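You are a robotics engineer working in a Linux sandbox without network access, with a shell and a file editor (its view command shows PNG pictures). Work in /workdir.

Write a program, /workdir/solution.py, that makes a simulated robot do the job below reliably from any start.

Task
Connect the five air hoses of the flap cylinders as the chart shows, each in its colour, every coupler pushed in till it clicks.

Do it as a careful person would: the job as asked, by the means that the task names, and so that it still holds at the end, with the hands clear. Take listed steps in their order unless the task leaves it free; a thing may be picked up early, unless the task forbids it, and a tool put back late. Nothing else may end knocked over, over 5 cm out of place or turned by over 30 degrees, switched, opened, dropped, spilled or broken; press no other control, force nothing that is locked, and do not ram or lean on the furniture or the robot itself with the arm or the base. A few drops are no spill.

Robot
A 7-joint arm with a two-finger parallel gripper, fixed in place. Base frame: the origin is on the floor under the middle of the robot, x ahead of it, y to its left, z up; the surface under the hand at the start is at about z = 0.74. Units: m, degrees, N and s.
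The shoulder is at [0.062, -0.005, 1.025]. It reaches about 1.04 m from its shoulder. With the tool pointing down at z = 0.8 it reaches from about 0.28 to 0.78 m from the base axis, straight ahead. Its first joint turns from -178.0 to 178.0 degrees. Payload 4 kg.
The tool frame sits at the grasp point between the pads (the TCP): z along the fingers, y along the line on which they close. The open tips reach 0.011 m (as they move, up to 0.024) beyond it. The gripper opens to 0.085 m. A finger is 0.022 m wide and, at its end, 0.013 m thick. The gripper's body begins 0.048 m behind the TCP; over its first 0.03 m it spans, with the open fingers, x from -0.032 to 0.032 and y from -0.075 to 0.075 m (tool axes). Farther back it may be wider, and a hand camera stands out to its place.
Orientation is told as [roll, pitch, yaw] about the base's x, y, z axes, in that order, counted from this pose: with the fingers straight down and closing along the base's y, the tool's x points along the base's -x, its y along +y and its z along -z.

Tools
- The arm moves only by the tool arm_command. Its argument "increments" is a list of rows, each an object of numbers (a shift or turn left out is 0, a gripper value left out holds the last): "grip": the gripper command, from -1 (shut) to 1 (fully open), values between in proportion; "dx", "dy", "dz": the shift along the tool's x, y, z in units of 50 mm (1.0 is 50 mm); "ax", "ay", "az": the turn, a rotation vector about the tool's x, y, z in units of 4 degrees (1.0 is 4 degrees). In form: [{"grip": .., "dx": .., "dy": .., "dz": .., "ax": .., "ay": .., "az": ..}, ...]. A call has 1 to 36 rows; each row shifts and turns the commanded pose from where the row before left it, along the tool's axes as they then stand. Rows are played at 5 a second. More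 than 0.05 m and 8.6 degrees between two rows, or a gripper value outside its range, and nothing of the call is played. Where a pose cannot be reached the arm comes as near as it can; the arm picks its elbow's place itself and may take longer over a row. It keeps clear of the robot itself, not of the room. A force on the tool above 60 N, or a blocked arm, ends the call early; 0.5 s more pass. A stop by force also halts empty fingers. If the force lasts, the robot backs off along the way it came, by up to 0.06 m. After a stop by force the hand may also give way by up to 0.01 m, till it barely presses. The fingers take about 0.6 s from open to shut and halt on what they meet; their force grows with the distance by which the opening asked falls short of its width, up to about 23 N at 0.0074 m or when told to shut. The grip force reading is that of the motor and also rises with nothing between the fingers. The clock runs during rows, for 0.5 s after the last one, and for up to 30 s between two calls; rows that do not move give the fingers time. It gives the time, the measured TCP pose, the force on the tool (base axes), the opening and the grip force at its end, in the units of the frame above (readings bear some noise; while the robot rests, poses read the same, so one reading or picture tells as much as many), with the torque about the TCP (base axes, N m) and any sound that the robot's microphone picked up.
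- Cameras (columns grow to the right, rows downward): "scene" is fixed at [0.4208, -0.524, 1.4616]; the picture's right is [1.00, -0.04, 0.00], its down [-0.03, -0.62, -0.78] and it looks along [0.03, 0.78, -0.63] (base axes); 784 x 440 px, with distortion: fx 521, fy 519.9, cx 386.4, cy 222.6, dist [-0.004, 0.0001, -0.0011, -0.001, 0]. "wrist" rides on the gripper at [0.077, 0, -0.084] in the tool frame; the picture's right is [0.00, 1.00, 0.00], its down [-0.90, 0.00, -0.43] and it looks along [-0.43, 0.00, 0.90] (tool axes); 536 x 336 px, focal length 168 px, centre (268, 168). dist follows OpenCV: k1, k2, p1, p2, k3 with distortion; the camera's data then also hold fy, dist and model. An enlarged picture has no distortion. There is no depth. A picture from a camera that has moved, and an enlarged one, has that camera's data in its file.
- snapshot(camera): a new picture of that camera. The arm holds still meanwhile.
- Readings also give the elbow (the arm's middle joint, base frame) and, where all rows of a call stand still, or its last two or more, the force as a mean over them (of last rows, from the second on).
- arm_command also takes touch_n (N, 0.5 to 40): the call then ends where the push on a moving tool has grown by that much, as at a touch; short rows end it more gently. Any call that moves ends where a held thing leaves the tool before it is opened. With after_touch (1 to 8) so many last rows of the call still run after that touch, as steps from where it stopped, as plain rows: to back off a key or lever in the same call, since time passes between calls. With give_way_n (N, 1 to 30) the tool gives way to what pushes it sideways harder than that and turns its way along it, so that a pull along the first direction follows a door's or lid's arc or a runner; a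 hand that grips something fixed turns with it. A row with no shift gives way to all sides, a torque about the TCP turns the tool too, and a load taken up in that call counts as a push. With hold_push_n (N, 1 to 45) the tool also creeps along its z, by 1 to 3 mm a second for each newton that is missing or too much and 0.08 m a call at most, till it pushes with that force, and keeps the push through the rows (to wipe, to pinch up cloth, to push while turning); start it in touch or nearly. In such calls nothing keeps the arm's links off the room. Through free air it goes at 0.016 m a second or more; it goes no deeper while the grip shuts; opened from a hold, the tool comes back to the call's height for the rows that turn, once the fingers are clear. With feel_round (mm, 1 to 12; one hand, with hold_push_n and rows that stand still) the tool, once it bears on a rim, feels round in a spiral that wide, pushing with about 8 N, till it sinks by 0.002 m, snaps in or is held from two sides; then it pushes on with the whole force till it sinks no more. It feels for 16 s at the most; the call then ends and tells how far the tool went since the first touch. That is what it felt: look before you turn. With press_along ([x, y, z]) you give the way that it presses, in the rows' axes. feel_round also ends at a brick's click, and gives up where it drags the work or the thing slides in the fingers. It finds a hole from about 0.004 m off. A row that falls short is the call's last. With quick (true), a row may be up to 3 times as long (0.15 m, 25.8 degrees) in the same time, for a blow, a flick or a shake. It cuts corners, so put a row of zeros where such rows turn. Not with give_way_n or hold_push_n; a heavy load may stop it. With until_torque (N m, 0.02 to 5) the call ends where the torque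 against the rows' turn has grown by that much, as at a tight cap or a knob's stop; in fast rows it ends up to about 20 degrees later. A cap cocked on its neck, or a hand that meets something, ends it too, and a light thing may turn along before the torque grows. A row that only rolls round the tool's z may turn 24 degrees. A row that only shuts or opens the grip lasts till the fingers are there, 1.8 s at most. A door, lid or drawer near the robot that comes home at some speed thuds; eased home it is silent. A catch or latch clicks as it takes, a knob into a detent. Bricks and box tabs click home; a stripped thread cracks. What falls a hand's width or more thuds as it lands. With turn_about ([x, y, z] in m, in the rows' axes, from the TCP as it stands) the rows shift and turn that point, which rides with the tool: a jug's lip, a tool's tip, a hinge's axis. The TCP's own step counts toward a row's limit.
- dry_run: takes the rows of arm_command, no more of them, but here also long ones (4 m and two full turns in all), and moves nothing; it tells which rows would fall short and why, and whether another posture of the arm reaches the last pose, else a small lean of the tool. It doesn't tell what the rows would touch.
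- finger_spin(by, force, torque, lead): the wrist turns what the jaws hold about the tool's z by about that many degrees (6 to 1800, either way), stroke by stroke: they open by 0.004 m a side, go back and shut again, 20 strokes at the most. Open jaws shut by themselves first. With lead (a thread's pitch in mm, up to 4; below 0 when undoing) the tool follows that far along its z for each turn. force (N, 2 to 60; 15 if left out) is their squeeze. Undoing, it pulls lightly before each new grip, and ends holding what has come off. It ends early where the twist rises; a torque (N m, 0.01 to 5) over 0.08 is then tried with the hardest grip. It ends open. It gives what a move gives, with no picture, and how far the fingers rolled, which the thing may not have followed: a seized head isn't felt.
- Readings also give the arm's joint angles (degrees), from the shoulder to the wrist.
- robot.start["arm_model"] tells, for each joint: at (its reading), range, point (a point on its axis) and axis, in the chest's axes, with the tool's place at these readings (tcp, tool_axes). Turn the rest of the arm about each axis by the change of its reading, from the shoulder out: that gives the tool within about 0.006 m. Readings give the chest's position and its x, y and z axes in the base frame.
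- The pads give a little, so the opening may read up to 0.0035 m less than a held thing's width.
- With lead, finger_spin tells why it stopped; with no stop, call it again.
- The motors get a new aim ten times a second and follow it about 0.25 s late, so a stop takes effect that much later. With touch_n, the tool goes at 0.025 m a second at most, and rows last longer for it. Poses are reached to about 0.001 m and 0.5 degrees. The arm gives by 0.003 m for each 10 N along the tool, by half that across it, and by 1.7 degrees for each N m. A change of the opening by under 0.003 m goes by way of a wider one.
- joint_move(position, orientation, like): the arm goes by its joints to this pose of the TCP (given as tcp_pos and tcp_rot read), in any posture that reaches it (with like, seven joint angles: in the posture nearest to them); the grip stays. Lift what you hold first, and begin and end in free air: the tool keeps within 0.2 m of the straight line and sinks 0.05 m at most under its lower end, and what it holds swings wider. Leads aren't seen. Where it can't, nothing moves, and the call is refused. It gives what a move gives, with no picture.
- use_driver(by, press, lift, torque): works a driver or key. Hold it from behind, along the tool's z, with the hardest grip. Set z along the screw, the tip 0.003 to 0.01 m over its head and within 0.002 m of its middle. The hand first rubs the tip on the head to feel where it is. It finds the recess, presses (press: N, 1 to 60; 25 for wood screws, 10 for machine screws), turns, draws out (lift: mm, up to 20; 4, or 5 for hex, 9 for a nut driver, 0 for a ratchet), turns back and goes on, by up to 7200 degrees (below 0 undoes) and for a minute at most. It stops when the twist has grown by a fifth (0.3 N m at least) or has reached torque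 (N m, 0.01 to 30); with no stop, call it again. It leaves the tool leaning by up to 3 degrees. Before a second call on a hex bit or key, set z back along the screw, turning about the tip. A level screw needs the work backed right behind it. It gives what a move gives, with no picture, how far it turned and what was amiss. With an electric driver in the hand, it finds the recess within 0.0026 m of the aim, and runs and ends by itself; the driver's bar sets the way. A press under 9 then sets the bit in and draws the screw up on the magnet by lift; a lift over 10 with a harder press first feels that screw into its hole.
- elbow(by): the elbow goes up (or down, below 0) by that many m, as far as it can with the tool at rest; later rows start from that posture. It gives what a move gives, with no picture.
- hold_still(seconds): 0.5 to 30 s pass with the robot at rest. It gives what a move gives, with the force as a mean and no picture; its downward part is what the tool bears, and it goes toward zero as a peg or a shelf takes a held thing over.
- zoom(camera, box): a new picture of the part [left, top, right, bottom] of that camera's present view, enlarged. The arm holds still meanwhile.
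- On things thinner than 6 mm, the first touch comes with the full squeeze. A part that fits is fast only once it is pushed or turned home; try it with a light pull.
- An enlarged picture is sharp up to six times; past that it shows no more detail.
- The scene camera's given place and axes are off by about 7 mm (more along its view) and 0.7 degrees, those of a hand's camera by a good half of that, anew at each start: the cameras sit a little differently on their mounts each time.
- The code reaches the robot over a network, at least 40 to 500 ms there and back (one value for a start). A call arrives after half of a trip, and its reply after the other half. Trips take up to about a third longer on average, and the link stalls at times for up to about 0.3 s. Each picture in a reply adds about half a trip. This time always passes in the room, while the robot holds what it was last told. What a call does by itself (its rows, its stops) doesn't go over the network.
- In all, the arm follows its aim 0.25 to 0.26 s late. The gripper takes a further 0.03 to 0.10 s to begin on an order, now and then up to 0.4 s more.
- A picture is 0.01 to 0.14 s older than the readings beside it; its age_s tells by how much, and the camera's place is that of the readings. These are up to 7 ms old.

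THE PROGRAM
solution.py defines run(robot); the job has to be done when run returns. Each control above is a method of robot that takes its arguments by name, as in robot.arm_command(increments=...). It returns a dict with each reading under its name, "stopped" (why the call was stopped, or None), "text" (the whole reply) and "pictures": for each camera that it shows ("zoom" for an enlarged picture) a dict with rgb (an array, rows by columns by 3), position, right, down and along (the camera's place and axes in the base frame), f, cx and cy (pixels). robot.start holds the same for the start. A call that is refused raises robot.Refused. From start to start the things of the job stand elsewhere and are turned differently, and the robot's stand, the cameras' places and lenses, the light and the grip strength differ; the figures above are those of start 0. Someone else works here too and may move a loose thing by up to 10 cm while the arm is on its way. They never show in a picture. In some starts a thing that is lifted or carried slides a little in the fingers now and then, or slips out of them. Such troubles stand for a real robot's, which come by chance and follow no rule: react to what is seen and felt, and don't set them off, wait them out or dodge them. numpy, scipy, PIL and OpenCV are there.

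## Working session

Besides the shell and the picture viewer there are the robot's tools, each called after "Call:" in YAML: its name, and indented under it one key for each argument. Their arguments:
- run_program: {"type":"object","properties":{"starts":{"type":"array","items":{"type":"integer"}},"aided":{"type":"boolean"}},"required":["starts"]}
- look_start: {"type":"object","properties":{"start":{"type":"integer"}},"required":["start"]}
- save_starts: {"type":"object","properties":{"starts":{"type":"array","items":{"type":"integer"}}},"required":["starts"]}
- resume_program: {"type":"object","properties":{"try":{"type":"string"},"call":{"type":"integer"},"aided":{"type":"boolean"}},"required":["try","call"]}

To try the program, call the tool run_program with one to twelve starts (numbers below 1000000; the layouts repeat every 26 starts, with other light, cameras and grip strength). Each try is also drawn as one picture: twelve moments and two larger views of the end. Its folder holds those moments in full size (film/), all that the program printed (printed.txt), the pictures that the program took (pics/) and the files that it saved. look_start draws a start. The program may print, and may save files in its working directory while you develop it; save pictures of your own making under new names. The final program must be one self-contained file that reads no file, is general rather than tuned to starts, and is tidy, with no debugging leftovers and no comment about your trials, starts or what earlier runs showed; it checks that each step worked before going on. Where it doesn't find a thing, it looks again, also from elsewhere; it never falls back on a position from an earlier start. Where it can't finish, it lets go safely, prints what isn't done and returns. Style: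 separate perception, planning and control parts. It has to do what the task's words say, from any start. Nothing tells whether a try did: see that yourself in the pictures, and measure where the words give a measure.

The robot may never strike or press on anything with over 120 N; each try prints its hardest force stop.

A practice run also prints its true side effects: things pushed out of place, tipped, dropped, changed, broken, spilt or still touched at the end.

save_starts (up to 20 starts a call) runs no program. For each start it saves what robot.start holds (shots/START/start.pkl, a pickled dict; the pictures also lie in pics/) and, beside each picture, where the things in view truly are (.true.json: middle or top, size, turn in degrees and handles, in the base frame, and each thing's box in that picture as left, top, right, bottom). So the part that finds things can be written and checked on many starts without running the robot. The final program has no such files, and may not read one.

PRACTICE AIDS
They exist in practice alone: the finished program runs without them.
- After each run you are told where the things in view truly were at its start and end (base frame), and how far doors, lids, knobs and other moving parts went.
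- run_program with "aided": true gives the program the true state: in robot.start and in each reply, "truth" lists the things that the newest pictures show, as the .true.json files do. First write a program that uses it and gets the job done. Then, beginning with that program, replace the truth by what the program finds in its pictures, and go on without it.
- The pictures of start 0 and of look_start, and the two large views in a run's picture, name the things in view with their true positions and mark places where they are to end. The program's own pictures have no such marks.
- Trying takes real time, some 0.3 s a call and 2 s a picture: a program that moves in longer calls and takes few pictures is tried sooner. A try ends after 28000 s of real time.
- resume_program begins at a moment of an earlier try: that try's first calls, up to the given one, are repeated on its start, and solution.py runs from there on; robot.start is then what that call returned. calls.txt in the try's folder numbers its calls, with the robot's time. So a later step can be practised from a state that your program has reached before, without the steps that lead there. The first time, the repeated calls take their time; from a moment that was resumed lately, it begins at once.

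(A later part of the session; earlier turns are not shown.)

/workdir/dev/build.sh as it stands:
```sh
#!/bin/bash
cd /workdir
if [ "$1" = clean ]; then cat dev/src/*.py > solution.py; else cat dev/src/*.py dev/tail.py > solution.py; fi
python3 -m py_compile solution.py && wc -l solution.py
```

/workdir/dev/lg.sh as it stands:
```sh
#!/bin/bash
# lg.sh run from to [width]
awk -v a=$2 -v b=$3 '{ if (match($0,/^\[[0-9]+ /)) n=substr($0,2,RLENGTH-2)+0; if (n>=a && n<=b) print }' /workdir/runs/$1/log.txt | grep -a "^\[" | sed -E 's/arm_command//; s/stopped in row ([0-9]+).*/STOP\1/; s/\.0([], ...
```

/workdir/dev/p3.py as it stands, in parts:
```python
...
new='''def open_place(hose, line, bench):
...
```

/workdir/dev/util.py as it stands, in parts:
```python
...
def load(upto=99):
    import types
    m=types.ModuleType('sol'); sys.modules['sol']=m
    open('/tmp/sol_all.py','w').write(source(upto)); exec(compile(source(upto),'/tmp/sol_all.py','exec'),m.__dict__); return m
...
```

```bash
cd /workdir && sed -n 255,293p runs/025_start120/calls.txt | tr '\n' ';'; echo; cat dev/tail.py; cat dev/src/60_arm.py; cat dev/src/80_job.py
```

```text
255 632.0 s zoom;256 634.8 s joint_move;257 635.0 s zoom;258 645.5 s joint_move;259 645.7 s dry_run;260 646.8 s arm_command;261 650.7 s arm_command;262 651.0 s zoom;263 653.0 s arm_command;264 653.3 s zoom;265 655.2 s arm_command;266 657.1 s arm_command;267 658.2 s arm_command;268 659.5 s arm_command;269 661.9 s arm_command;270 662.1 s zoom;271 662.5 s dry_run;272 669.3 s arm_command;273 669.5 s zoom;274 671.2 s arm_command;275 672.4 s arm_command;276 675.1 s arm_command;277 677.8 s arm_command;278 679.1 s arm_command;279 680.4 s arm_command;280 680.7 s zoom;281 682.8 s arm_command;282 684.7 s arm_command;283 686.4 s arm_command;284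 687.5 s arm_command;285 690.1 s arm_command;286 691.6 s arm_command;287 693.1 s arm_command;288 694.4 s arm_command;289 696.9 s arm_command;290 698.4 s arm_command;291 699.6 s arm_command;292 703.0 s arm_command;293 708.2 s joint_move;


# ---- development logging ----
import pickle as _pickle, time as _time, traceback as _tb, sys as _sys
_LOG = open("log.txt", "w")
_STATE = {"n": 0, "truth": [], "clock": 0.0, "pic": 0, "step": 0}
def _log(*a):
    print(f"[{_STATE['n']} {_STATE['clock']:.0f}s]", *a, file=_LOG, flush=True)
def _r(v, n=1): return np.round(np.asarray(v, float), n).tolist()
class _Proxy:
    def __init__(self, robot):
        self._robot, self.start, self.Refused = robot, robot.start, robot.Refused
    def __getattr__(self, name):
        def call(**kw):
            try:
                r = getattr(self._robot, name)(**kw)
            except self._robot.Refused as e:
                _log("REFUSED", name, e); raise
            _STATE["n"] += 1
            _STATE["clock"] = r.get("clock", _STATE["clock"])
            if r.get("truth"): _STATE["truth"] = r["truth"]
            opts = {k: v for k, v in kw.items() if k != "increments"}
            extra = [l[:200] for l in r["text"].splitlines() if l.startswith(("heard", "stopped")) or "short" in l or "out of reach" in l]
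            if name == "joint_move":
                off = np.abs(np.array(r["joint angles"]) - kw["like"]).max()
                if off > 8: extra.append(f"OFF {_r(kw['like'], 0)}")
            if "tcp_pos" in r:
                _log("   .", name, len(kw.get("increments", [])), opts if name == "arm_command" else "", _r(r["tcp_pos"], 4), _r(r["tcp_rot"], 0), "F", _r(r["force"]), "op", r["opening"], "gf", r["grasp_force"], "j", _r(r["joint angles"], 0), r["stopped"] or "", *extra)
            else:
                _STATE["pic"] += name == "zoom"
                _log("   .", name, f"#{_STATE['pic'] - 1}" if name == "zoom" else "", *extra)
            return r
        return call
def _true_couplers():
    t = _STATE["truth"]
    t = t.get("things", t) if isinstance(t, dict) else t
    return [x for x in t if x.get("name") == "hose coupler"]
def _vs_truth(c):
    cs = _true_couplers()
    if not cs: return ""
    x = min(cs, key=lambda x: distance(x["centre"], c.middle))
    return f"err {_r(1000 * (c.middle - np.array(x['centre'])))} tilt {x.get('tilt')}/{angle_between(c.axis, -UP):.0f}"
def _wrap(owner, name, after):
    g = owner if isinstance(owner, dict) else None
    inner = g[name] if g else getattr(owner, name)
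    def outer(*a, **k):
        t0 = _time.process_time()
        try:
            r = inner(*a, **k)
        except Setback as e:
            if name == "step": _log("SETBACK", e)
            raise
        try:
            text = after(r, *a, **k)
            if text is not None: _log(name, f"cpu {_time.process_time() - t0:.1f}", text)
        except Exception: _log(name, "LOGFAIL", _tb.format_exc().splitlines()[-1])
        return r
    if g: g[name] = outer
    else: setattr(owner, name, outer)
def _hoses(rig, hs):
    return "".join(f"\n      {h.colour} n={len(h.line)} {h.ports} " + " | ".join(f"{_r(rig.to_rig(c.middle), 3)} ax {_r(c.axis @ rig.axes, 2)} {_vs_truth(c)}" for c in h.loose) for h in hs)
def _plan(rig, p):
    head = f"{p.link.colour}->{p.seating.port} hd {wrapped(p.seating.heading - rig.yaw - 90):.0f}" if isinstance(p, Plugging) else f"SHIFT {p.hose.colour} w {p.width} to {_r(rig.to_rig(p.goal.place), 2)}"
    return (f"{head} from {_r(rig.to_rig(p.grasp.coupler.middle), 3)} lean {p.grasp.lean:.0f} op {p.grasp.opening} "
            f"tilt {angle_between(p.grasp.pose.axes[:, 2], -UP):.0f} wind {p.winding:.0f} turn {p.yaw_turn:.0f} cost {p.cost:.1f} (g {p.grasp.cost:.1f})")
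def _held(h): return "None" if h is None else f"{_r(h.middle * 1000, 2)} yaw/pivot {_r(np.degrees(np.arcsin(h.axis[1:])), 1)}"
def _cal(rig, arm):
    _pickle.dump({"rig": (rig.origin, rig.yaw, rig.offsets), "mount": arm.mount, "tint": astuple(arm.tint)}, open("cal.pkl", "wb"))
    return f"{_r(rig.origin, 4)} {rig.yaw:.2f} mount {_r(arm.mount[:3] * 1000)} {_r(arm.mount[3:], 2)}"
def _survey(r, arm, bench, *a):
    _pickle.dump({"plugged": dict(bench.plugged), "mishaps": list(bench.mishaps), "pic": _STATE["pic"],
                  "hoses": [(h.colour, h.line, [(c.middle, c.axis) for c in h.loose], h.ports) for h in bench.hoses]}, open(f"bench_{_STATE['n']}.pkl", "wb"))
    return _hoses(bench.rig, r)
_G = globals()
_wrap(_G, "find_rig", lambda r, arm: _cal(r, arm))
_wrap(_G, "survey", _survey)
_wrap(_G, "step", lambda r, *a, **k: None)
_wrap(_G, "unseated", lambda r, views, bench, suspect: f"{r} " + " ".join(f"{1000 * (fit_coupler(views, bench.rig.seated(p, c)).middle - bench.rig.seated(p, c).middle)[2]:.1f}" for p, c in bench.plugged.items() if sum(v.shows(v.project(bench.rig.port(p)), 25) for v in views) > 1))
_wrap(_G, "errands", lambda r, plans, bench, *a: f"{len(plans)} plans, errands {[round(float(e.cost), 1) for e in r]}")
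_wrap(_G, "fit_held", lambda r, *a: "UNCLEAR" if r is None else None)
_wrap(Hand, "begin", lambda r, hand, ch: r and _plan(hand.bench.rig, r) + f" #{[e.plan is r for e in ch].index(True)}")
_wrap(Hand, "sight", lambda r, hand, g: f"moved {_r(1000 * (r.middle - g.coupler.middle))} {angle_between(r.axis, g.coupler.axis):.0f} deg {_vs_truth(r)}")
_wrap(Hand, "see_held", lambda r, hand, *a: _held(r) + " " + ("" if r is None else _vs_truth(r.in_base(hand.arm.pose))))
_wrap(Hand, "push", lambda r, *a: r)
_wrap(Hand, "insert", lambda r, *a: r)
_run = run
def run(robot):
    try:
        _run(_Proxy(robot))
    except Exception:
        open("crash.txt", "w").write(_tb.format_exc()); print('CRASH', _tb.format_exc().splitlines()[-1]); _log("CRASH")
# ======================================================================================
# Control: the arm
# ======================================================================================

class Setback(Exception):
    """A step didn't work and may be tried anew."""


def rows_along(start, poses, split=True):
    """The rows of arm_command that lead from a pose through the given ones."""
    rows = []
    for pose in poses:
        spin = Rotation.from_matrix(start.axes.T @ pose.axes).as_rotvec(degrees=True)
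        count = 1 + int(max(distance(start.place, pose.place) / 0.049, np.linalg.norm(spin) / 8.5)) * split
        for k in range(count):
            shift = start.to_tool(pose.place) @ turn(spin * k / count)
            values = np.concatenate([shift / 0.05, spin / 4.0]) / count
            rows.append(dict(zip(("dx", "dy", "dz", "ax", "ay", "az"), map(float, values))))
        start = pose
    return rows


class Arm:
    """Moves the robot, takes its pictures and keeps its last readings and what it has heard."""

    def __init__(self, robot):
        self.robot, self.linkage = robot, Linkage(robot.start)
        self.mount, self.tint = np.zeros(6), None
        self.clicks = self.pops = 0
        self.reply = robot.start

    def call(self, control, **arguments):
        reply = getattr(self.robot, control)(**arguments)
        heard = " ".join(line for line in reply["text"].splitlines() if line.startswith("heard"))
        self.clicks += heard.count("snap") + heard.count("click")
        self.pops += heard.count("pop")
        if "tcp_pos" in reply:
            self.reply = reply
        return reply

    @property
    def pose(self):
        return Pose.read(self.reply)

    @property
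    def opening(self):
        return self.reply["opening"]

    @property
    def force(self):
        return np.array(self.reply["force"])

    def holds(self, width):
        return abs(self.opening - width + 0.0005) < 0.003

    def set_opening(self, width):
        self.call("arm_command", increments=[{"grip": float(np.clip(2 * width / FULL_OPENING - 1, -1.0, 1.0))}])

    def play(self, poses, **options):
        """Goes through the poses, one a row. Tells whether it got to the last."""
        rows = rows_along(self.pose, poses) + [{}]
        for first in range(0, len(rows), 36):
            reply = self.call("arm_command", increments=rows[first:first + 36], **options)
            if reply["stopped"] or "out of reach" in reply["text"]:
                return False
        return True

    def go(self, goal, step=0.02, turn_step=6.0):
        return self.play(path(self.pose, goal, step=step, turn_step=turn_step))

    def align(self, point, goal, within):
        """Shifts the hand till the readings put a point of the tool frame at a goal near by."""
        for gain in (0.8, 0.6, 0.6):
            lacking = goal - self.pose.to_base(point)
            if np.linalg.norm(lacking * [1, 1, 0.4]) > within:
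                self.play([self.pose.shifted(gain * lacking)])

    def creep(self, shift, force, step=0.002):
        """Goes straight by a shift. Tells whether a push of that force stopped it."""
        count = int(np.ceil(np.linalg.norm(shift) / step))
        self.play([self.pose.shifted(shift * k / count) for k in range(1, count + 1)], touch_n=force)
        return bool(self.reply["stopped"])

    def can_follow(self, poses):
        """Whether the arm can go through the poses from where it is."""
        picked = [poses[k] for k in np.unique(np.linspace(0, len(poses) - 1, 36).round().astype(int))]
        try:
            return "short" not in self.call("dry_run", increments=rows_along(self.pose, picked, split=False))["text"]
        except self.robot.Refused:
            return False

    def withdraw(self):
        """Draws the hand back from the things and up."""
        if self.pose.place[2] < SAFE_HEIGHT - 0.01:
            self.play(retreat(self.pose)[1:])
        for _ in range(2):
            if self.pose.place[2] < SAFE_HEIGHT - 0.01:
                self.go(clear_of_shoulder(self.pose.shifted((SAFE_HEIGHT - self.pose.place[2]) * UP)))

    def move_joints(self, posture):
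        goal = self.linkage.place(posture)[0]
        angles = Rotation.from_matrix(goal.axes @ TOOL_DOWN).as_euler("xyz", degrees=True)
        try:
            return not self.call("joint_move", position=goal.place.tolist(), orientation=angles.tolist(),
                                 like=posture.tolist())["stopped"]
        except self.robot.Refused:
            return False

    def swing_to(self, posture):
        """Goes into a posture in free air; where there is no way, it sets out anew from above the bench."""
        if self.move_joints(posture):
            return True
        joints = self.reply["joint angles"]
        above = raised_posture(30.0, (joints[6] + posture[6]) / 2)
        if not self.move_joints(above):
            place, yaw = self.linkage.place(above)[0].place, self.pose.yaw_and_swing()[0]
            self.go(Pose.compose(place, yaw, np.zeros(3)), 0.04, 8.0)
        return self.move_joints(posture)

    def look(self, point, zoom):
        """A picture of the wrist camera, enlarged around a point."""
        right, down, along = (self.pose.axes @ CAMERA_AXES).T
        camera = View({**self.robot.start["pictures"]["wrist"], "position": self.pose.to_base(CAMERA_PLACE),
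                       "right": right, "down": down, "along": along}, self.mount)
        size = np.array([camera.width, camera.height])
        half = np.ceil(size / zoom / 2)
        middle = np.clip(camera.project(point).round(), half, size - half)
        box = [int(k) for k in (*(middle - half), *(middle + half))]
        return View(self.call("zoom", camera="wrist", box=box)["pictures"]["zoom"], self.mount, self.tint)

    def views_of(self, rig, target, slants, span, zoom, **options):
        """Pictures of a place in the rig's frame along several lines of sight."""
        target = rig.to_base(target)
        postures = viewpoints(self.linkage, rig, target, slants, span, **options)
        return [self.look(target, zoom) for posture in postures if self.swing_to(posture)]


# ======================================================================================
# Control: the job
# ======================================================================================

POOR_PLAN = 6.0          # the cost above which a hose is first laid out anew
TRIES = (6, 12, 16, 17)  # how many steps may bring a link no further, round by round


def step(arm, bench, links, patient):
    """Plugs in one coupler of one of the links or, where none can be taken well, lays a hose out anew."""
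    picks = search(arm, bench, links)
    if not picks:
        raise Setback(f"can't find the {links[0]}")
    if patient:
        picks = {link: hose for link, hose in picks.items() if overhangs(hose, bench.rig)} or picks
    hand = Hand(arm, bench)
    ways = errands([plan for link, hose in picks.items() for plan in pluggings(link, hose, bench)], bench, arm.linkage)
    good = [errand for errand in ways if errand.cost < POOR_PLAN or not patient]
    if hand.carry_out(good):
        return
    shifts = errands([plan for hose in picks.values() for plan in shiftings(hose, bench)], bench, arm.linkage)
    if hand.carry_out(shifts):
        return
    if not hand.carry_out(ways[len(good):]):
        raise Setback(f"no way to take the {links[0]}")


def open_links(links, bench):
    return [link for link in links if len(bench.done_ends(link)) < 2]


def connect(arm, bench, links):
    """Works on the links till all are seen to be done or the tries are used up."""
    def stage(link):
        return link, len(bench.done_ends(link))

    fruitless = Counter()
    for tries in TRIES:
        while due := next_links([link for link in open_links(links, bench) if fruitless[stage(link)] < tries], bench):
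            count, stages = len(bench.plugged), [stage(link) for link in due]
            try:
                step(arm, bench, due, patient=fruitless[stages[0]] % 4 < 3)
            except (Setback, arm.robot.Refused) as setback:
                print(setback)
            if arm.pops:
                inspect(arm, bench)
            if len(bench.plugged) <= count:
                fruitless.update(stages)
        inspect(arm, bench)
        if not open_links(links, bench):
            return


def run(robot):
    arm = Arm(robot)
    try:
        arm.withdraw()
        bench = Bench(find_rig(arm))
        links = find_links(arm, bench.rig)
    except (Setback, robot.Refused) as setback:
        print(f"not done: no hose is connected ({setback})")
        return
    try:
        connect(arm, bench, links)
    except robot.Refused as refusal:
        print(f"the last check of the couplers was cut short ({refusal})")
    left = open_links(links, bench)
    print("not done: " + "; ".join(map(str, left)) if left else "done: all five hoses are connected")
```

```bash
cd /workdir && dev/build.sh
```

```text
2201 solution.py
```

Call:
run_program:
  starts: [120]
  aided: true

```text
start 120: the program ran to its end; ended at 976 s after 387 calls; force stops 0; side effects: none; picture: runs/026_start120/film.png
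truly, at the start (base frame, m): air hose middle [0.337, 0.196, 0.744]; hose coupler middle [0.474, 0.065, 0.747], turned -134.0 degrees; air hose middle [0.327, 0.406, 0.744]; hose coupler middle [0.186, 0.533, 0.747], turned 54.0 degrees; hose coupler middle [0.462, 0.273, 0.747], turned -137.0 degrees; air hose middle [0.34, 0.269, 0.744]; hose coupler middle [0.474, 0.134, 0.747], turned -135.0 degrees; air hose middle [0.706, -0.019, 0.744]; hose coupler middle [0.572, 0.114, 0.747], turned -121.0 degrees; hose coupler middle [0.82, -0.17, 0.747], turned -151.0 degrees; air hose middle [0.731, -0.072, 0.746]; hose coupler middle [0.563, 0.016, 0.747], turned 59.0 degrees; hose coupler middle [0.901, -0.156, 0.747], turned -109.0 degrees
truly, at the end (base frame, m): air hose middle [0.578, 0.345, 0.894]; hose coupler middle [0.555, 0.434, 0.801], turned 98.0 degrees; hose coupler middle [0.605, 0.251, 0.801], turned -76.0 degrees; air hose middle [0.525, 0.338, 0.899]; hose coupler middle [0.474, 0.382, 0.801], turned 55.0 degrees; hose coupler middle [0.573, 0.282, 0.801], turned -119.0 degrees; air hose middle [0.468, 0.389, 0.889]; hose coupler middle [0.389, 0.467, 0.801], turned -4.0 degrees; hose coupler middle [0.542, 0.313, 0.801], turned -175.0 degrees; air hose middle [0.704, 0.165, 0.901]; hose coupler middle [0.666, 0.189, 0.801], turned 48.0 degrees; hose coupler middle [0.735, 0.12, 0.801], turned -91.0 degrees; air hose middle [0.726, 0.128, 0.877]; hose coupler middle [0.636, 0.22, 0.801], turned 71.0 degrees; hose coupler middle [0.82, 0.036, 0.801], turned -122.0 degrees
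found the rig from 31 sightings of its ports
the chart shows: red hose from IN to AIR; yellow hose from left ROD to A; yellow hose from C to right ROD; blue hose from left REAR to B; blue hose from D to right REAR
a red coupler clicked into IN
a red coupler clicked into AIR
a blue coupler clicked into B
a blue coupler clicked into left REAR
a yellow coupler clicked into left ROD
a yellow coupler clicked into A
a blue coupler clicked into right REAR
a blue coupler clicked into D
the fingers didn't get hold
the fingers didn't get hold
the fingers didn't get hold
the fingers didn't get hold
laid a yellow hose out anew
a yellow coupler clicked into right ROD
a yellow coupler clicked into C
done: all five hoses are connected
```

```bash
cd /workdir && cp dev/final_candidate_1.py solution.py && python3 - <<'E'
from PIL import Image
import json
d='runs/025_start120/pics/'
names=['296_zoom','302_zoom','304_zoom','310_zoom','313_zoom','321_zoom','335_zoom','337_zoom','339_zoom']
ims=[Image.open(d+n+'.png').resize((536,336)) for n in names]
W=Image.new('RGB',(536*3,336*3))
for i,m in enumerate(ims): W.paste(m,(536*(i%3),336*(i//3)))
W.save('/tmp/m120.png')
for n in names:
    j=json.load(open(d+n+'.json')); print(n,{k:j[k] for k in j if k in('position','along')})
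E
dev/lg.sh 026_start120 255 345 200 | head -110
```

```text
296_zoom {'position': [0.6457, -0.0042, 1.2171], 'along': [-0.1752, -0.1697, -0.9698]}
302_zoom {'position': [0.5295, 0.0795, 0.9609], 'along': [-0.2703, 0.3561, -0.8946]}
304_zoom {'position': [0.5734, 0.1309, 0.9171], 'along': [-0.2684, 0.3586, -0.8941]}
310_zoom {'position': [0.5685, 0.145, 0.9865], 'along': [-0.2381, 0.3133, -0.9193]}
313_zoom {'position': [0.5153, 0.1628, 0.8562], 'along': [0.838, 0.3867, -0.3851]}
321_zoom {'position': [0.5187, 0.1646, 0.8239], 'along': [0.8533, 0.4001, -0.3344]}
335_zoom {'position': [0.3821, -0.0803, 1.1468], 'along': [0.4499, -0.0308, -0.8926]}
337_zoom {'position': [0.5734, -0.2991, 1.1472], 'along': [-0.0276, 0.4555, -0.8898]}
339_zoom {'position': [0.6454, -0.0037, 1.2175], 'along': [-0.1708, -0.1727, -0.97]}
[255 639s] . 2 [0.8362, -0.0729, 0.7717] [-10, 20, 136] F [0.5, 0.6, -0.3] op 0.032 gf 0.0 j [-2, 66, 3, 50, 3, 43, -41] 
[256 640s] . 2 [0.836, -0.0728, 0.7714] [-10, 20, 136] F [-0.3, -0.6, 0.1] op 0.032 gf 0.1 j [-2, 66, 3, 50, 3, 43, -41] 
[257 642s] . 1 [0.8374, -0.0716, 0.7786] [-10, 20, 136] F [-1.4, 1.1, 7] op 0.0001 gf 24.7 j [-2, 65, 3, 50, 3, 43, -41] 
[258 644s] . 1 [0.8376, -0.0714, 0.7785] [-10, 20, 136] F [0.2, -0.5, -1.1] op 0.0321 gf 0.1 j [-2, 65, 3, 50, 3, 43, -41] 
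[259 645s] . 5 [0.8273, -0.0742, 0.8038] [-9, 20, 136] F [1.1, 0.2, 1] op 0.0321 gf 0.0 j [-2, 62, 4, 52, 3, 45, -41] 
[260 648s] . 12 [0.7016, -0.0481, 1.0596] [-18, 25, 134] F [-0.5, 0.5, -0.1] op 0.0321 gf 0.1 j [-2, 25, 2, 79, 2, 44, -39] 
[260 648s] SETBACK the fingers didn't get hold
[261 658s] . joint_move 0 [0.4096, -0.106, 1.04] [26, 41, -122] F [0, 0.4, 1.3] op 0.0321 gf 0.1 j [-50, -2, 4, 131, -60, 55, 140] 
[262 658s] . zoom #66
[263 663s] . joint_move 0 [0.5472, -0.2716, 1.0402] [-26, 42, -148] F [-0.1, -0.1, 0.2] op 0.0321 gf 0.0 j [-51, 50, -1, 49, -42, 104, 90] 
[264 663s] . zoom #67
[265 666s] . joint_move 0 [0.6039, -0.0455, 1.1192] [-0, 12, -135] F [0.2, 0.4, -0.9] op 0.0321 gf 0.1 j [-10, 27, 1, 58, -10, 88, 55] 
[266 666s] . zoom #68
[266 666s] survey cpu 2.7 
[266 666s] errands cpu 0.0 0 plans, errands []
[266 666s] errands cpu 0.2 4 plans, errands [2.2, 2.2, 2.9]
[267 674s] . joint_move 0 [0.5364, 0.1471, 1.0591] [14, -4, -51] F [1, 0.1, 0.4] op 0.0321 gf 0.0 j [16, 16, 0, 87, -2, 62, 114] 
[268 674s] . dry_run 
[269 675s] . 1 [0.536, 0.1471, 1.0592] [14, -4, -52] F [-0.5, 0, 0.2] op 0.0321 gf 0.1 j [16, 16, 0, 87, -2, 63, 114] 
[270 679s] . 13 [0.5805, 0.1726, 0.8083] [9, -0, -51] F [-1, 0.3, 0.3] op 0.0321 gf 0.0 j [15, 42, -2, 93, -4, 36, 116] 
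[270 679s] begin cpu 0.0 SHIFT yellow w 0.014 to [0.03, -0.13, -0.02] from [0.035, -0.064, -0.042] lean 0 op 0.032 tilt 9 wind 293 turn 11 cost 2.2 (g 1.9) #0
[271 680s] . 4 [0.5845, 0.1742, 0.7848] [9, -0, -50] F [0, -0.1, 1] op 0.0321 gf 0.1 j [15, 45, -2, 93, -4, 34, 116] 
[272 682s] . 6 {'touch_n': 4.0} [0.5842, 0.1749, 0.773] [9, -0, -50] F [-0.5, 0.4, 0.3] op 0.0321 gf 0.1 j [16, 46, -2, 93, -4, 32, 117] STOP6
[273 684s] . 5 [0.5804, 0.1724, 0.8071] [9, -0, -51] F [-0.1, 0.5, 0.4] op 0.0321 gf 0.1 j [15, 42, -2, 93, -4, 36, 116] 
[274 687s] . 11 [0.5358, 0.1477, 1.0597] [14, -3, -52] F [-0.5, -0.3, 1.6] op 0.0321 gf 0.1 j [15, 16, -1, 87, -2, 63, 114] 
[274 687s] SETBACK the fingers didn't get hold
[275 691s] . joint_move 0 [0.41, -0.1073, 1.0403] [26, 41, -122] F [-0.8, -0.7, 0.9] op 0.0321 gf 0.0 j [-51, -2, 3, 130, -60, 56, 140] 
[276 691s] . zoom #69
[277 696s] . joint_move 0 [0.5475, -0.2708, 1.0399] [-27, 41, -148] F [-0.4, 0.6, -0.8] op 0.0321 gf 0.0 j [-50, 50, -0, 49, -42, 105, 90] 
[278 696s] . zoom #70
[279 699s] . joint_move 0 [0.6037, -0.0458, 1.1197] [-0, 12, -135] F [0.1, 0.2, 0.9] op 0.0321 gf 0.0 j [-10, 28, 1, 58, -10, 88, 56] 
[280 699s] . zoom #71
[280 699s] survey cpu 3.0 
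[280 699s] errands cpu 0.0 0 plans, errands []
[280 699s] errands cpu 0.2 4 plans, errands [2.9, 3.7, 3.7]
[281 709s] . joint_move 0 [0.7, -0.0508, 1.066] [-18, 27, 136] F [0.2, -0.8, -1.1] op 0.0321 gf 0.0 j [-2, 24, 2, 80, 2, 44, -37] 
[282 709s] . dry_run 
[283 710s] . 1 [0.7001, -0.0509, 1.0662] [-18, 27, 136] F [0.7, 1.3, 0.7] op 0.0321 gf 0.0 j [-2, 24, 2, 80, 2, 44, -37] 
[284 713s] . 14 [0.8267, -0.0758, 0.8104] [-10, 20, 137] F [0.4, -0.3, 0] op 0.0321 gf 0.1 j [-3, 62, 3, 52, 3, 45, -39] 
[284 713s] begin cpu 0.0 SHIFT yellow w 0.014 to [0.4, -0.14, -0.02] from [0.404, -0.064, -0.042] lean 20 op 0.032 tilt 22 wind 143 turn -11 cost 2.9 (g 1.1) #0
[285 715s] . 4 [0.8305, -0.0756, 0.7868] [-10, 20, 138] F [-0.1, 0.1, 0.6] op 0.0321 gf 0.1 j [-3, 64, 3, 52, 2, 43, -38] 
[286 717s] . 6 {'touch_n': 4.0} [0.8337, -0.0756, 0.7707] [-10, 20, 138] F [-0.5, 0.4, 0.5] op 0.0321 gf 0.1 j [-3, 66, 3, 51, 2, 42, -38] 
[287 718s] . 1 [0.8355, -0.0748, 0.778] [-10, 20, 138] F [-2.2, 0.8, 7.1] op 0.0 gf 21.1 j [-3, 65, 3, 51, 2, 42, -38] 
[288 720s] . 1 [0.8353, -0.0749, 0.7781] [-10, 20, 138] F [-0.3, 0.8, 0.7] op 0.032 gf 0.0 j [-3, 65, 3, 51, 2, 42, -38] 
[289 721s] . 5 [0.8256, -0.0759, 0.8033] [-9, 20, 138] F [-0.5, 1, 0.5] op 0.032 gf 0.0 j [-3, 62, 3, 52, 2, 44, -39] 
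[290 724s] . 12 [0.7023, -0.0498, 1.0598] [-18, 26, 136] F [0.4, -0.1, 0.2] op 0.032 gf 0.1 j [-2, 25, 2, 80, 2, 44, -37] 
[290 724s] SETBACK the fingers didn't get hold
[291 734s] . joint_move 0 [0.4095, -0.107, 1.0401] [26, 41, -122] F [0, -1, -0.6] op 0.032 gf 0.0 j [-50, -2, 4, 131, -60, 55, 140] 
[292 734s] . zoom #72
[293 739s] . joint_move 0 [0.5478, -0.2717, 1.0402] [-26, 41, -148] F [0.1, -0.4, -0.4] op 0.032 gf 0.0 j [-50, 50, -0, 49, -42, 105, 90] 
[294 739s] . zoom #73
[295 742s] . joint_move 0 [0.6043, -0.0448, 1.1196] [0, 12, -135] F [0, 0.3, 0.3] op 0.032 gf 0.1 j [-10, 28, -0, 58, -9, 88, 55] 
[296 742s] . zoom #74
[296 742s] survey cpu 2.8 
[296 742s] errands cpu 0.0 0 plans, errands []
[296 742s] errands cpu 0.2 4 plans, errands [3.7, 3.7, 4.4]
[297 750s] . joint_move 0 [0.5384, 0.1475, 1.0595] [14, -4, -52] F [-0.5, -0.3, 0.3] op 0.032 gf 0.1 j [15, 16, -1, 87, -2, 63, 114] 
[298 750s] . dry_run 
[299 751s] . 1 [0.5388, 0.1472, 1.0593] [14, -4, -52] F [0.2, -0.1, 0.2] op 0.032 gf 0.2 j [15, 16, -1, 87, -2, 63, 114] 
[300 755s] . 13 [0.5839, 0.1729, 0.8083] [9, 0, -51] F [0.2, -1, -0.6] op 0.032 gf 0.0 j [14, 42, -3, 92, -2, 37, 114] 
[300 755s] begin cpu 0.0 SHIFT yellow w 0.014 to [0.03, -0.14, -0.02] from [0.037, -0.062, -0.042] lean 0 op 0.032 tilt 9 wind 293 turn 11 cost 3.7 (g 2.0) #0
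[301 756s] . 4 [0.5867, 0.1723, 0.7872] [9, -0, -51] F [-1, 0.2, -0.7] op 0.032 gf 0.0 j [14, 45, -3, 93, -2, 34, 114] 
[302 758s] . 6 {'touch_n': 4.0} [0.5872, 0.1749, 0.7728] [9, -0, -51] F [-0.3, -0.7, 0.4] op 0.032 gf 0.0 j [14, 46, -3, 93, -2, 32, 114] STOP6
[303 760s] . 5 [0.5842, 0.1721, 0.8094] [9, -0, -51] F [0.2, -0.7, -0.1] op 0.032 gf 0.1 j [14, 42, -4, 92, -1, 37, 113] 
[304 763s] . 11 [0.5399, 0.1468, 1.0586] [14, -4, -52] F [0.3, 0.9, -0.4] op 0.032 gf 0.1 j [12, 17, -5, 86, -0, 63, 113] 
[304 763s] SETBACK the fingers didn't get hold
[305 767s] . joint_move 0 [0.4096, -0.1066, 1.0402] [27, 42, -122] F [0.4, -1, 0.8] op 0.032 gf 0.1 j [-41, -2, 14, 131, -60, 55, 141] OFF [-55, -2, 0, 131, -60, 56, 141]
[306 767s] . zoom #75
[307 772s] . joint_move 0 [0.5477, -0.271, 1.0404] [-26, 41, -148] F [0.7, 0.3, 0] op 0.032 gf 0.0 j [-50, 50, 0, 49, -42, 105, 90] 
[308 772s] . zoom #76
[309 775s] . joint_move 0 [0.6043, -0.0454, 1.1196] [-0, 11, -135] F [-0.8, 0.6, 0.5] op 0.032 gf 0.1 j [-10, 28, 1, 58, -10, 88, 55] 
[310 775s] . zoom #77
[310 775s] survey cpu 2.8 
[310 775s] errands cpu 0.0 0 plans, errands []
[310 775s] errands cpu 0.2 4 plans, errands [4.4, 5.2, 5.2]
[311 784s] . joint_move 0 [0.7012, -0.0517, 1.0662] [-18, 27, 135] F [1.3, 0.2, 0.6] op 0.032 gf 0.0 j [-2, 25, 2, 80, 2, 44, -38] 
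[312 784s] . dry_run 
[313 786s] . 1 [0.7013, -0.0517, 1.0662] [-18, 27, 135] F [0.4, -0.6, -0.5] op 0.032 gf 0.1 j [-2, 25, 2, 80, 2, 44, -38] 
[314 789s] . 14 [0.8295, -0.0763, 0.8103] [-10, 20, 137] F [-0.2, -0.8, 0.5] op 0.032 gf 0.1 j [-3, 62, 2, 52, 4, 45, -40] 
[314 789s] begin cpu 0.0 SHIFT yellow w 0.014 to [0.4, -0.14, -0.02] from [0.406, -0.063, -0.042] lean 20 op 0.032 tilt 22 wind 142 turn -11 cost 4.4 (g 1.1) #0
[315 791s] . 4 [0.8319, -0.0757, 0.7881] [-9, 20, 137] F [-0.1, -0.7, 0.5] op 0.032 gf 0.0 j [-3, 64, 3, 51, 4, 44, -40] 
[316 792s] . 6 {'touch_n': 4.0} [0.8348, -0.0761, 0.7703] [-9, 20, 137] F [-0.4, 1, -0.1] op 0.032 gf 0.0 j [-3, 66, 3, 50, 3, 43, -40] 
[317 794s] . 1 [0.8348, -0.0761, 0.7703] [-10, 20, 137] F [-0.9, 0.2, 0.8] op 0.014 gf 30.9 j [-3, 66, 3, 50, 3, 43, -40] 
[318 795s] . 2 [0.8359, -0.0758, 0.7761] [-9, 20, 137] F [0.4, -0.4, -1.5] op 0.014 gf 30.7 j [-3, 66, 3, 50, 3, 44, -40] 
[319 801s] . 13 {'touch_n': 8.0} [0.7943, -0.1315, 0.7924] [-10, 20, 126] F [-0.5, -0.1, 0.5] op 0.014 gf 30.3 j [-4, 60, 7, 60, 2, 40, -47] 
[320 803s] . 7 {'touch_n': 3.0} [0.7942, -0.1321, 0.7723] [-10, 20, 126] F [0.7, -0.2, 0] op 0.014 gf 30.9 j [-4, 62, 7, 60, 2, 38, -48] 
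[321 804s] . 1 [0.7942, -0.132, 0.7727] [-10, 20, 126] F [-0.6, 0.5, 1] op 0.0233 gf 0.1 j [-4, 62, 7, 60, 2, 38, -48] 
[322 808s] . 13 [0.6622, -0.0864, 1.0661] [-19, 22, 125] F [0.4, 0.1, 0.3] op 0.0233 gf 0.0 j [-3, 21, 6, 83, 1, 46, -44] 
[323 818s] . joint_move 0 [0.4095, -0.107, 1.0401] [26, 41, -122] F [-0.5, 0.2, 0] op 0.0233 gf 0.0 j [-47, -2, 8, 131, -60, 55, 140] 
[324 818s] . zoom #78
[325 823s] . joint_move 0 [0.5472, -0.2717, 1.0401] [-26, 42, -148] F [-0.1, -0.2, 0.1] op 0.0233 gf 0.0 j [-50, 50, 0, 50, -42, 104, 90] 
[326 823s] . zoom #79
[327 826s] . joint_move 0 [0.6044, -0.0457, 1.1197] [0, 12, -135] F [0.5, 0.3, 0.6] op 0.0233 gf 0.0 j [-10, 28, 1, 58, -10, 88, 55] 
[328 826s] . zoom #80
[328 826s] survey cpu 3.4 
[328 826s] errands cpu 0.6 99 plans, errands [1.6, 2.3, 13.5]
[329 838s] . joint_move 0 [0.6284, -0.059, 1.0424] [-8, 31, 129] F [0.7, -0.2, -0.6] op 0.0233 gf 0.1 j [5, 20, 2, 92, 27, 46, -68] 
[330 838s] . dry_run 
[331 839s] . 1 [0.6284, -0.059, 1.0423] [-8, 31, 129] F [0.3, -0.2, 0.5] op 0.0314 gf 0.1 j [5, 20, 2, 92, 27, 46, -68] 
[332 842s] . 13 [0.7321, -0.1639, 0.8526] [-0, 45, 127] F [0, 0, 0.2] op 0.0314 gf 0.1 j [14, 51, 24, 87, 49, 25, -98] 
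[332 842s] begin cpu 0.0 yellow->right ROD hd 20 from [0.423, -0.137, -0.042] lean 45 op 0.032 tilt 45 wind 123 turn -62 cost 1.6 (g 0.1) #0
[333 842s] . zoom #81
[334 844s] . 6 [0.79, -0.1257, 0.8039] [0, 45, 127] F [0.1, -0.2, -0.5] op 0.0314 gf 0.0 j [14, 61, 20, 72, 44, 32, -96] 
[335 844s] . zoom #82
[335 844s] sight cpu 0.3 moved [0.6, 0.1, 0] 1 deg err [0.1, -0.4, -0] tilt 90/90
[336 847s] . 4 [0.7939, -0.1276, 0.7833] [-0, 45, 126] F [-0.2, 0.3, -0.3] op 0.0314 gf 0.1 j [14, 64, 19, 70, 43, 32, -97] 
[337 849s] . 6 {'touch_n': 4.0} [0.797, -0.1308, 0.7646] [-0, 45, 126] F [0.9, -0.4, 0.6] op 0.0314 gf 0.0 j [13, 66, 19, 69, 45, 32, -99] 
[338 850s] . 1 [0.797, -0.1308, 0.7651] [-0, 45, 126] F [-0.1, 0.7, 1.4] op 0.0136 gf 30.7 j [13, 66, 19, 69, 45, 32, -99] 
[339 852s] . 8 [0.7957, -0.1286, 0.8727] [-0, 45, 126] F [-0.8, 0.9, -0.2] op 0.0136 gf 30.6 j [12, 56, 15, 68, 42, 40, -88] 
[340 852s] . zoom #83
```

View /tmp/m120.png

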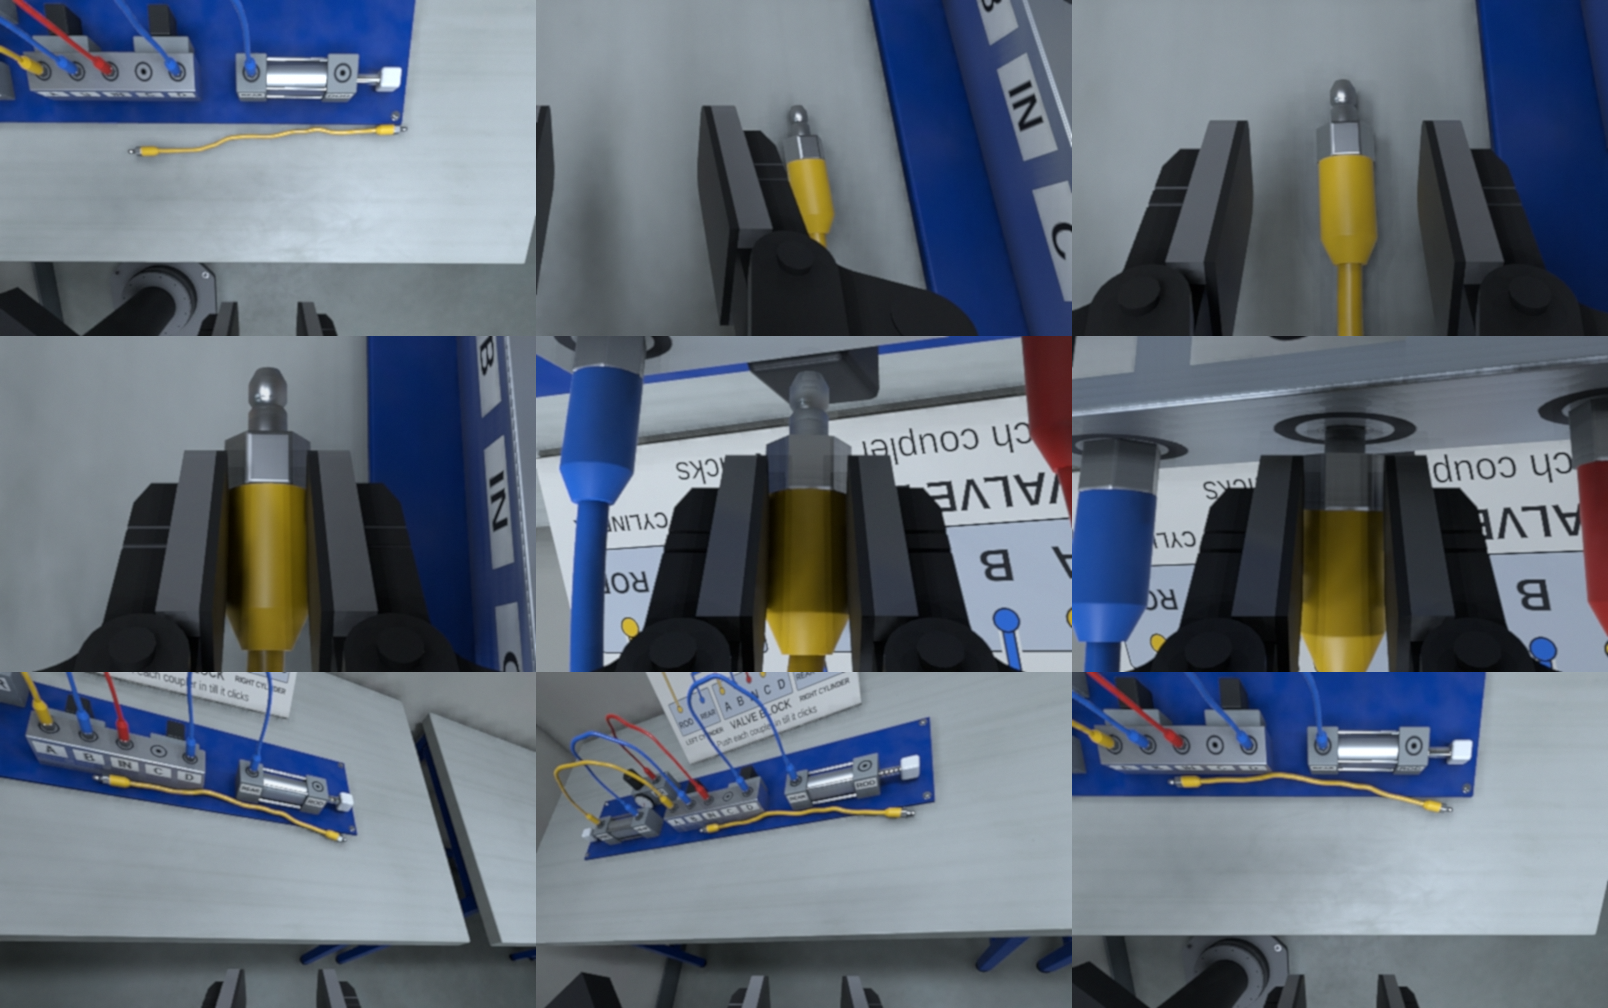

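```bash
cd /workdir && cat > dev/probe.py <<'E'
def run(robot):
    print(robot.start["text"][:1200])
E
cp dev/probe.py solution.py
```

```text
(no output)
```

Call:
resume_program:
  try: "runs/025_start120"
  call: 289

```text
start 120: the program ran to its end; ended at 697 s after 0 calls; force stops 0; side effects: none; picture: runs/027_start120/film.png
truly, at the start (base frame, m): air hose middle [0.337, 0.196, 0.744]; hose coupler middle [0.474, 0.065, 0.747], turned -134.0 degrees; air hose middle [0.327, 0.406, 0.744]; hose coupler middle [0.186, 0.533, 0.747], turned 54.0 degrees; hose coupler middle [0.462, 0.273, 0.747], turned -137.0 degrees; air hose middle [0.34, 0.269, 0.744]; hose coupler middle [0.474, 0.134, 0.747], turned -135.0 degrees; air hose middle [0.706, -0.019, 0.744]; hose coupler middle [0.572, 0.114, 0.747], turned -121.0 degrees; hose coupler middle [0.82, -0.17, 0.747], turned -151.0 degrees; air hose middle [0.731, -0.072, 0.746]; hose coupler middle [0.563, 0.016, 0.747], turned 59.0 degrees; hose coupler middle [0.901, -0.156, 0.747], turned -109.0 degrees
truly, at the end (base frame, m): air hose middle [0.581, 0.347, 0.893]; hose coupler middle [0.555, 0.435, 0.801], turned 99.0 degrees; hose coupler middle [0.605, 0.251, 0.801], turned -79.0 degrees; air hose middle [0.526, 0.339, 0.899]; hose coupler middle [0.474, 0.382, 0.801], turned 78.0 degrees; hose coupler middle [0.573, 0.282, 0.801], turned -118.0 degrees; air hose middle [0.468, 0.39, 0.889]; hose coupler middle [0.389, 0.467, 0.801], turned -5.0 degrees; hose coupler middle [0.542, 0.313, 0.801], turned -173.0 degrees; air hose middle [0.646, 0.197, 0.845]; hose coupler middle [0.505, 0.235, 0.755], turned 21.0 degrees; hose coupler middle [0.735, 0.12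, 0.801], turned -92.0 degrees; air hose middle [0.716, 0.053, 0.744]; hose coupler middle [0.583, 0.188, 0.747], turned 48.0 degrees; hose coupler middle [0.852, -0.08, 0.747], turned 65.0 degrees; hose chart middle [0.862, 0.412, 0.873], turned -40.0 degrees
clock: 696.5
tcp_pos: [0.5616, 0.1558, 0.8565]
tcp_rot: [2.7, 48.8, -41.0]
force: [0.7, -0.2, 0.7]
ft_torque: [0.03, 0.01, 0.01]
opening: 0.0
grasp_force: 25.3
joint angles: [-14.8, 72.6, -44.3, 48.8, 2.0, 96.4, 123.7]
elbow: [0.4423, -0.1083, 1.1564]
joints allow a turn about the tool's z of: [330.0, -70.0]
chest position: [0.0001, -0.0001, 1.0246]
chest axes: [[1.0, 0.0, 0.0], [0.0, 1.0, 0.0], [0.0, 0.0, 1.0]]
```

```bash
cd /workdir && cp dev/final_candidate_1.py solution.py && sed -n 1,75p dev/src/10_base.py; ls dev/sabotage*; for f in dev/sabotage*.py; do echo "== $f"; cat $f; done; cat dev/pat.py; cat dev/sm.sh
```

```text
"""Connects the five air hoses of the flap cylinders as the chart shows.

The file has four parts: the shapes of the things, perception, planning and control.
Lengths are in metres, angles in degrees and forces in newtons.
"""
from collections import Counter
from dataclasses import astuple, dataclass, field, replace
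from functools import cached_property, lru_cache
from itertools import combinations, product

import cv2
import numpy as np
from scipy import ndimage
from scipy.optimize import least_squares
from scipy.spatial.transform import Rotation

# ======================================================================================
# Shapes of the things
# ======================================================================================

# The rig's own frame has its origin in the mouth of the port IN; u runs to the right along
# the row of ports, v away from the robot and z up.
PORTS = {
    "left ROD": (-0.305, 0.0), "left REAR": (-0.185, 0.0),
    "A": (-0.088, 0.0), "B": (-0.044, 0.0), "IN": (0.0, 0.0), "C": (0.044, 0.0), "D": (0.088, 0.0),
    "right REAR": (0.185, 0.0), "right ROD": (0.305, 0.0),
    "AIR": (-0.165, 0.095),
}
RING_INNER, RING_OUTER = 0.0084, 0.012
BENCH_Z, PLATE_Z = -0.0495, -0.0435
NOMINAL_BENCH_HEIGHT = 0.74
BENCH_FRONT, BENCH_SIDE = -0.255, 0.53     # the bench reaches at least this far toward the robot and to the sides
PLATE = (-0.405, 0.405, -0.055, 0.125)
CHART_FOOT, CHART_LEAN = 0.15, 0.36

# Solid parts as (u from, u to, v from, v to, top).
RIG_PARTS = [
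    (*PLATE, PLATE_Z),
    (-0.110, 0.110, -0.021, 0.021, 0.0),       # valve block
    (-0.102, 0.102, 0.021, 0.076, 0.0),        # its solenoids
    (-0.325, -0.165, -0.020, 0.020, 0.0),      # cylinders
    (0.165, 0.325, -0.020, 0.020, 0.0),
    (-0.390, -0.325, -0.013, 0.013, -0.008),   # their rods
    (0.325, 0.390, -0.013, 0.013, -0.008),
    (-0.245, -0.144, 0.072, 0.118, 0.0),       # regulator
    (-0.236, -0.198, 0.077, 0.113, 0.030),     # its knob
    (-0.234, -0.196, 0.058, 0.072, 0.008),     # its gauge
]
RIG_BOXES = np.array([[(u0, v0, -1.0), (u1, v1, top)] for u0, u1, v0, v1, top in RIG_PARTS])

# A coupler along its axis, counted from its middle toward its tip.
TIP, NUT_FACE, SLEEVE_FRONT, SLEEVE_BACK, CONE_BACK = 0.0235, 0.0105, 0.0015, -0.0175, -0.0235
SLEEVE_RADIUS, CONE_RADIUS, HOSE_RADIUS = 0.007, 0.0039, 0.003
TAPER, NIPPLE_RADIUS, TIP_RADIUS = 0.021, 0.0035, 0.0022
SEATED_HEIGHT = 0.0118
HOSE_LENGTH, TRACE_STEP = 0.338, 0.008
COLOURS = ("red", "blue", "yellow")

# The hand in the tool frame.
TOOL_DOWN = np.diag([-1.0, 1.0, -1.0])
CAMERA_PLACE = np.array([0.0768, 0.0, -0.0841])
CAMERA_AXES = np.array([[0.0, 1.0, 0.0], [-0.9025, 0.0, -0.4307], [-0.4307, 0.0, 0.9025]]).T
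FULL_OPENING = 0.0854
PAD_HALF_WIDTH, PAD_END = 0.011, 0.0238
WRIST_BEHIND_TCP = 0.3095

SHOULDER = np.array([0.06, 0.0, 1.025])
UPPER_ARM, FOREARM = 0.421, 0.314
MAST = np.array([-0.047, 0.167])     # the camera mast on the robot's stand
ARM_STIFFNESS, SIDE_STIFFNESS = 1400.0, 5000.0
SAFE_HEIGHT = 1.04       # at which the TCP passes over plugged hoses and the chart

UP = np.array([0.0, 0.0, 1.0])


dev/sabotage.py
dev/sabotage2.py
== dev/sabotage.py


# ---- development: swing a half-plugged hose to the back on purpose ----
_done = set()
_step = step
def step(arm, bench, links, patient):
    link = links[0]
    if len(bench.done_ends(link)) == 1 and link not in _done and len(_done) < 2 and (link.colour == "red" or len(bench.plugged) >= 5):
        _done.add(link)
        hose = search(arm, bench, [link]).get(link)
        if hose:
            rig, mouth = bench.rig, bench.rig.port(hose.ports[0])
            end = hose.line[-1]
            side = np.sign((end - mouth) @ rig.right)
            off = np.random.default_rng(int(1e6 * abs(end[0])) % 1000).uniform(15, 55)
            place = mouth + 0.2 * (turn(-side * off * UP) @ rig.back); place[2] = rig.origin[2] + BENCH_Z
            keep = _G["open_place"]
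            _G["open_place"] = lambda h, l, b: (0.0, place, wrapped(azimuth_of(place - mouth) - azimuth_of(end - mouth)))
            plans = [p for p in shiftings(hose, bench) if distance(hose.line, p.grasp.coupler.middle).argmin() < 26]
            _G["open_place"] = keep
            print("SABOTAGE", link, Hand(arm, bench).carry_out(errands(plans, bench, arm.linkage)))
    _step(arm, bench, links, patient)
== dev/sabotage2.py


# ---- forced faults (development only) ----
_FAULT = {"push": 0, "carry": 0}
_push = Hand.push
def _weak_push(self, way, forces):
    if forces[0] == 16.0:
        _FAULT["push"] += 1
        if _FAULT["push"] % 2:
            _log("FAULT weak push")
            return _push(self, way - 0.0045, (5.0,))
    return _push(self, way, forces)
Hand.push = _weak_push
_wrap(Hand, "push_from_behind", lambda r, *a: r)
_carry, _play = Plugging.carry, Arm.play
def _marked(self, bench, start, held, seating):
    _FAULT["last"] = _carry(self, bench, start, held, seating)
    return _FAULT["last"]
Plugging.carry = _marked
def _dropping(self, poses, **options):
    if poses is _FAULT.get("last"):
        _FAULT["carry"] += 1
        if _FAULT["carry"] in (3, 6, 9):
            k = int(len(poses) * {3: 0.5, 6: 0.75, 9: 0.9}[_FAULT["carry"]])
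            _play(self, poses[:k]); _log("FAULT drop")
            self.set_opening(0.03); self.set_opening(0.0)
            return _play(self, poses[k:])
    return _play(self, poses, **options)
Arm.play = _dropping
def sub(f,a,b):
    p='/workdir/dev/src/'+f; s=open(p).read(); assert s.count(a)==1,(f,a,s.count(a)); open(p,'w').write(s.replace(a,b))
#!/bin/bash
# step summary: plans, setbacks and oddities only
grep -a '^\[' /workdir/runs/$1/log.txt | grep -av 'REFUSED joint\|\. joint_move' | grep -a 'begin\|SETBACK\|REFUSED\|CRASH\|UNCLEAR\|False\|None\|short\|pop\|thud\|LOGFAIL\|errands' | sed -E 's/ cpu [0-9.]+//; s/\.0([],])/\1/g; s/ +/ /g; s/plans, errands//' | awk '/errands/ {sub(/.*errands /,""); e=e " {" $0 "}"; next} {print $0 e; e=""}' | cut -c1-${2:-190}
```

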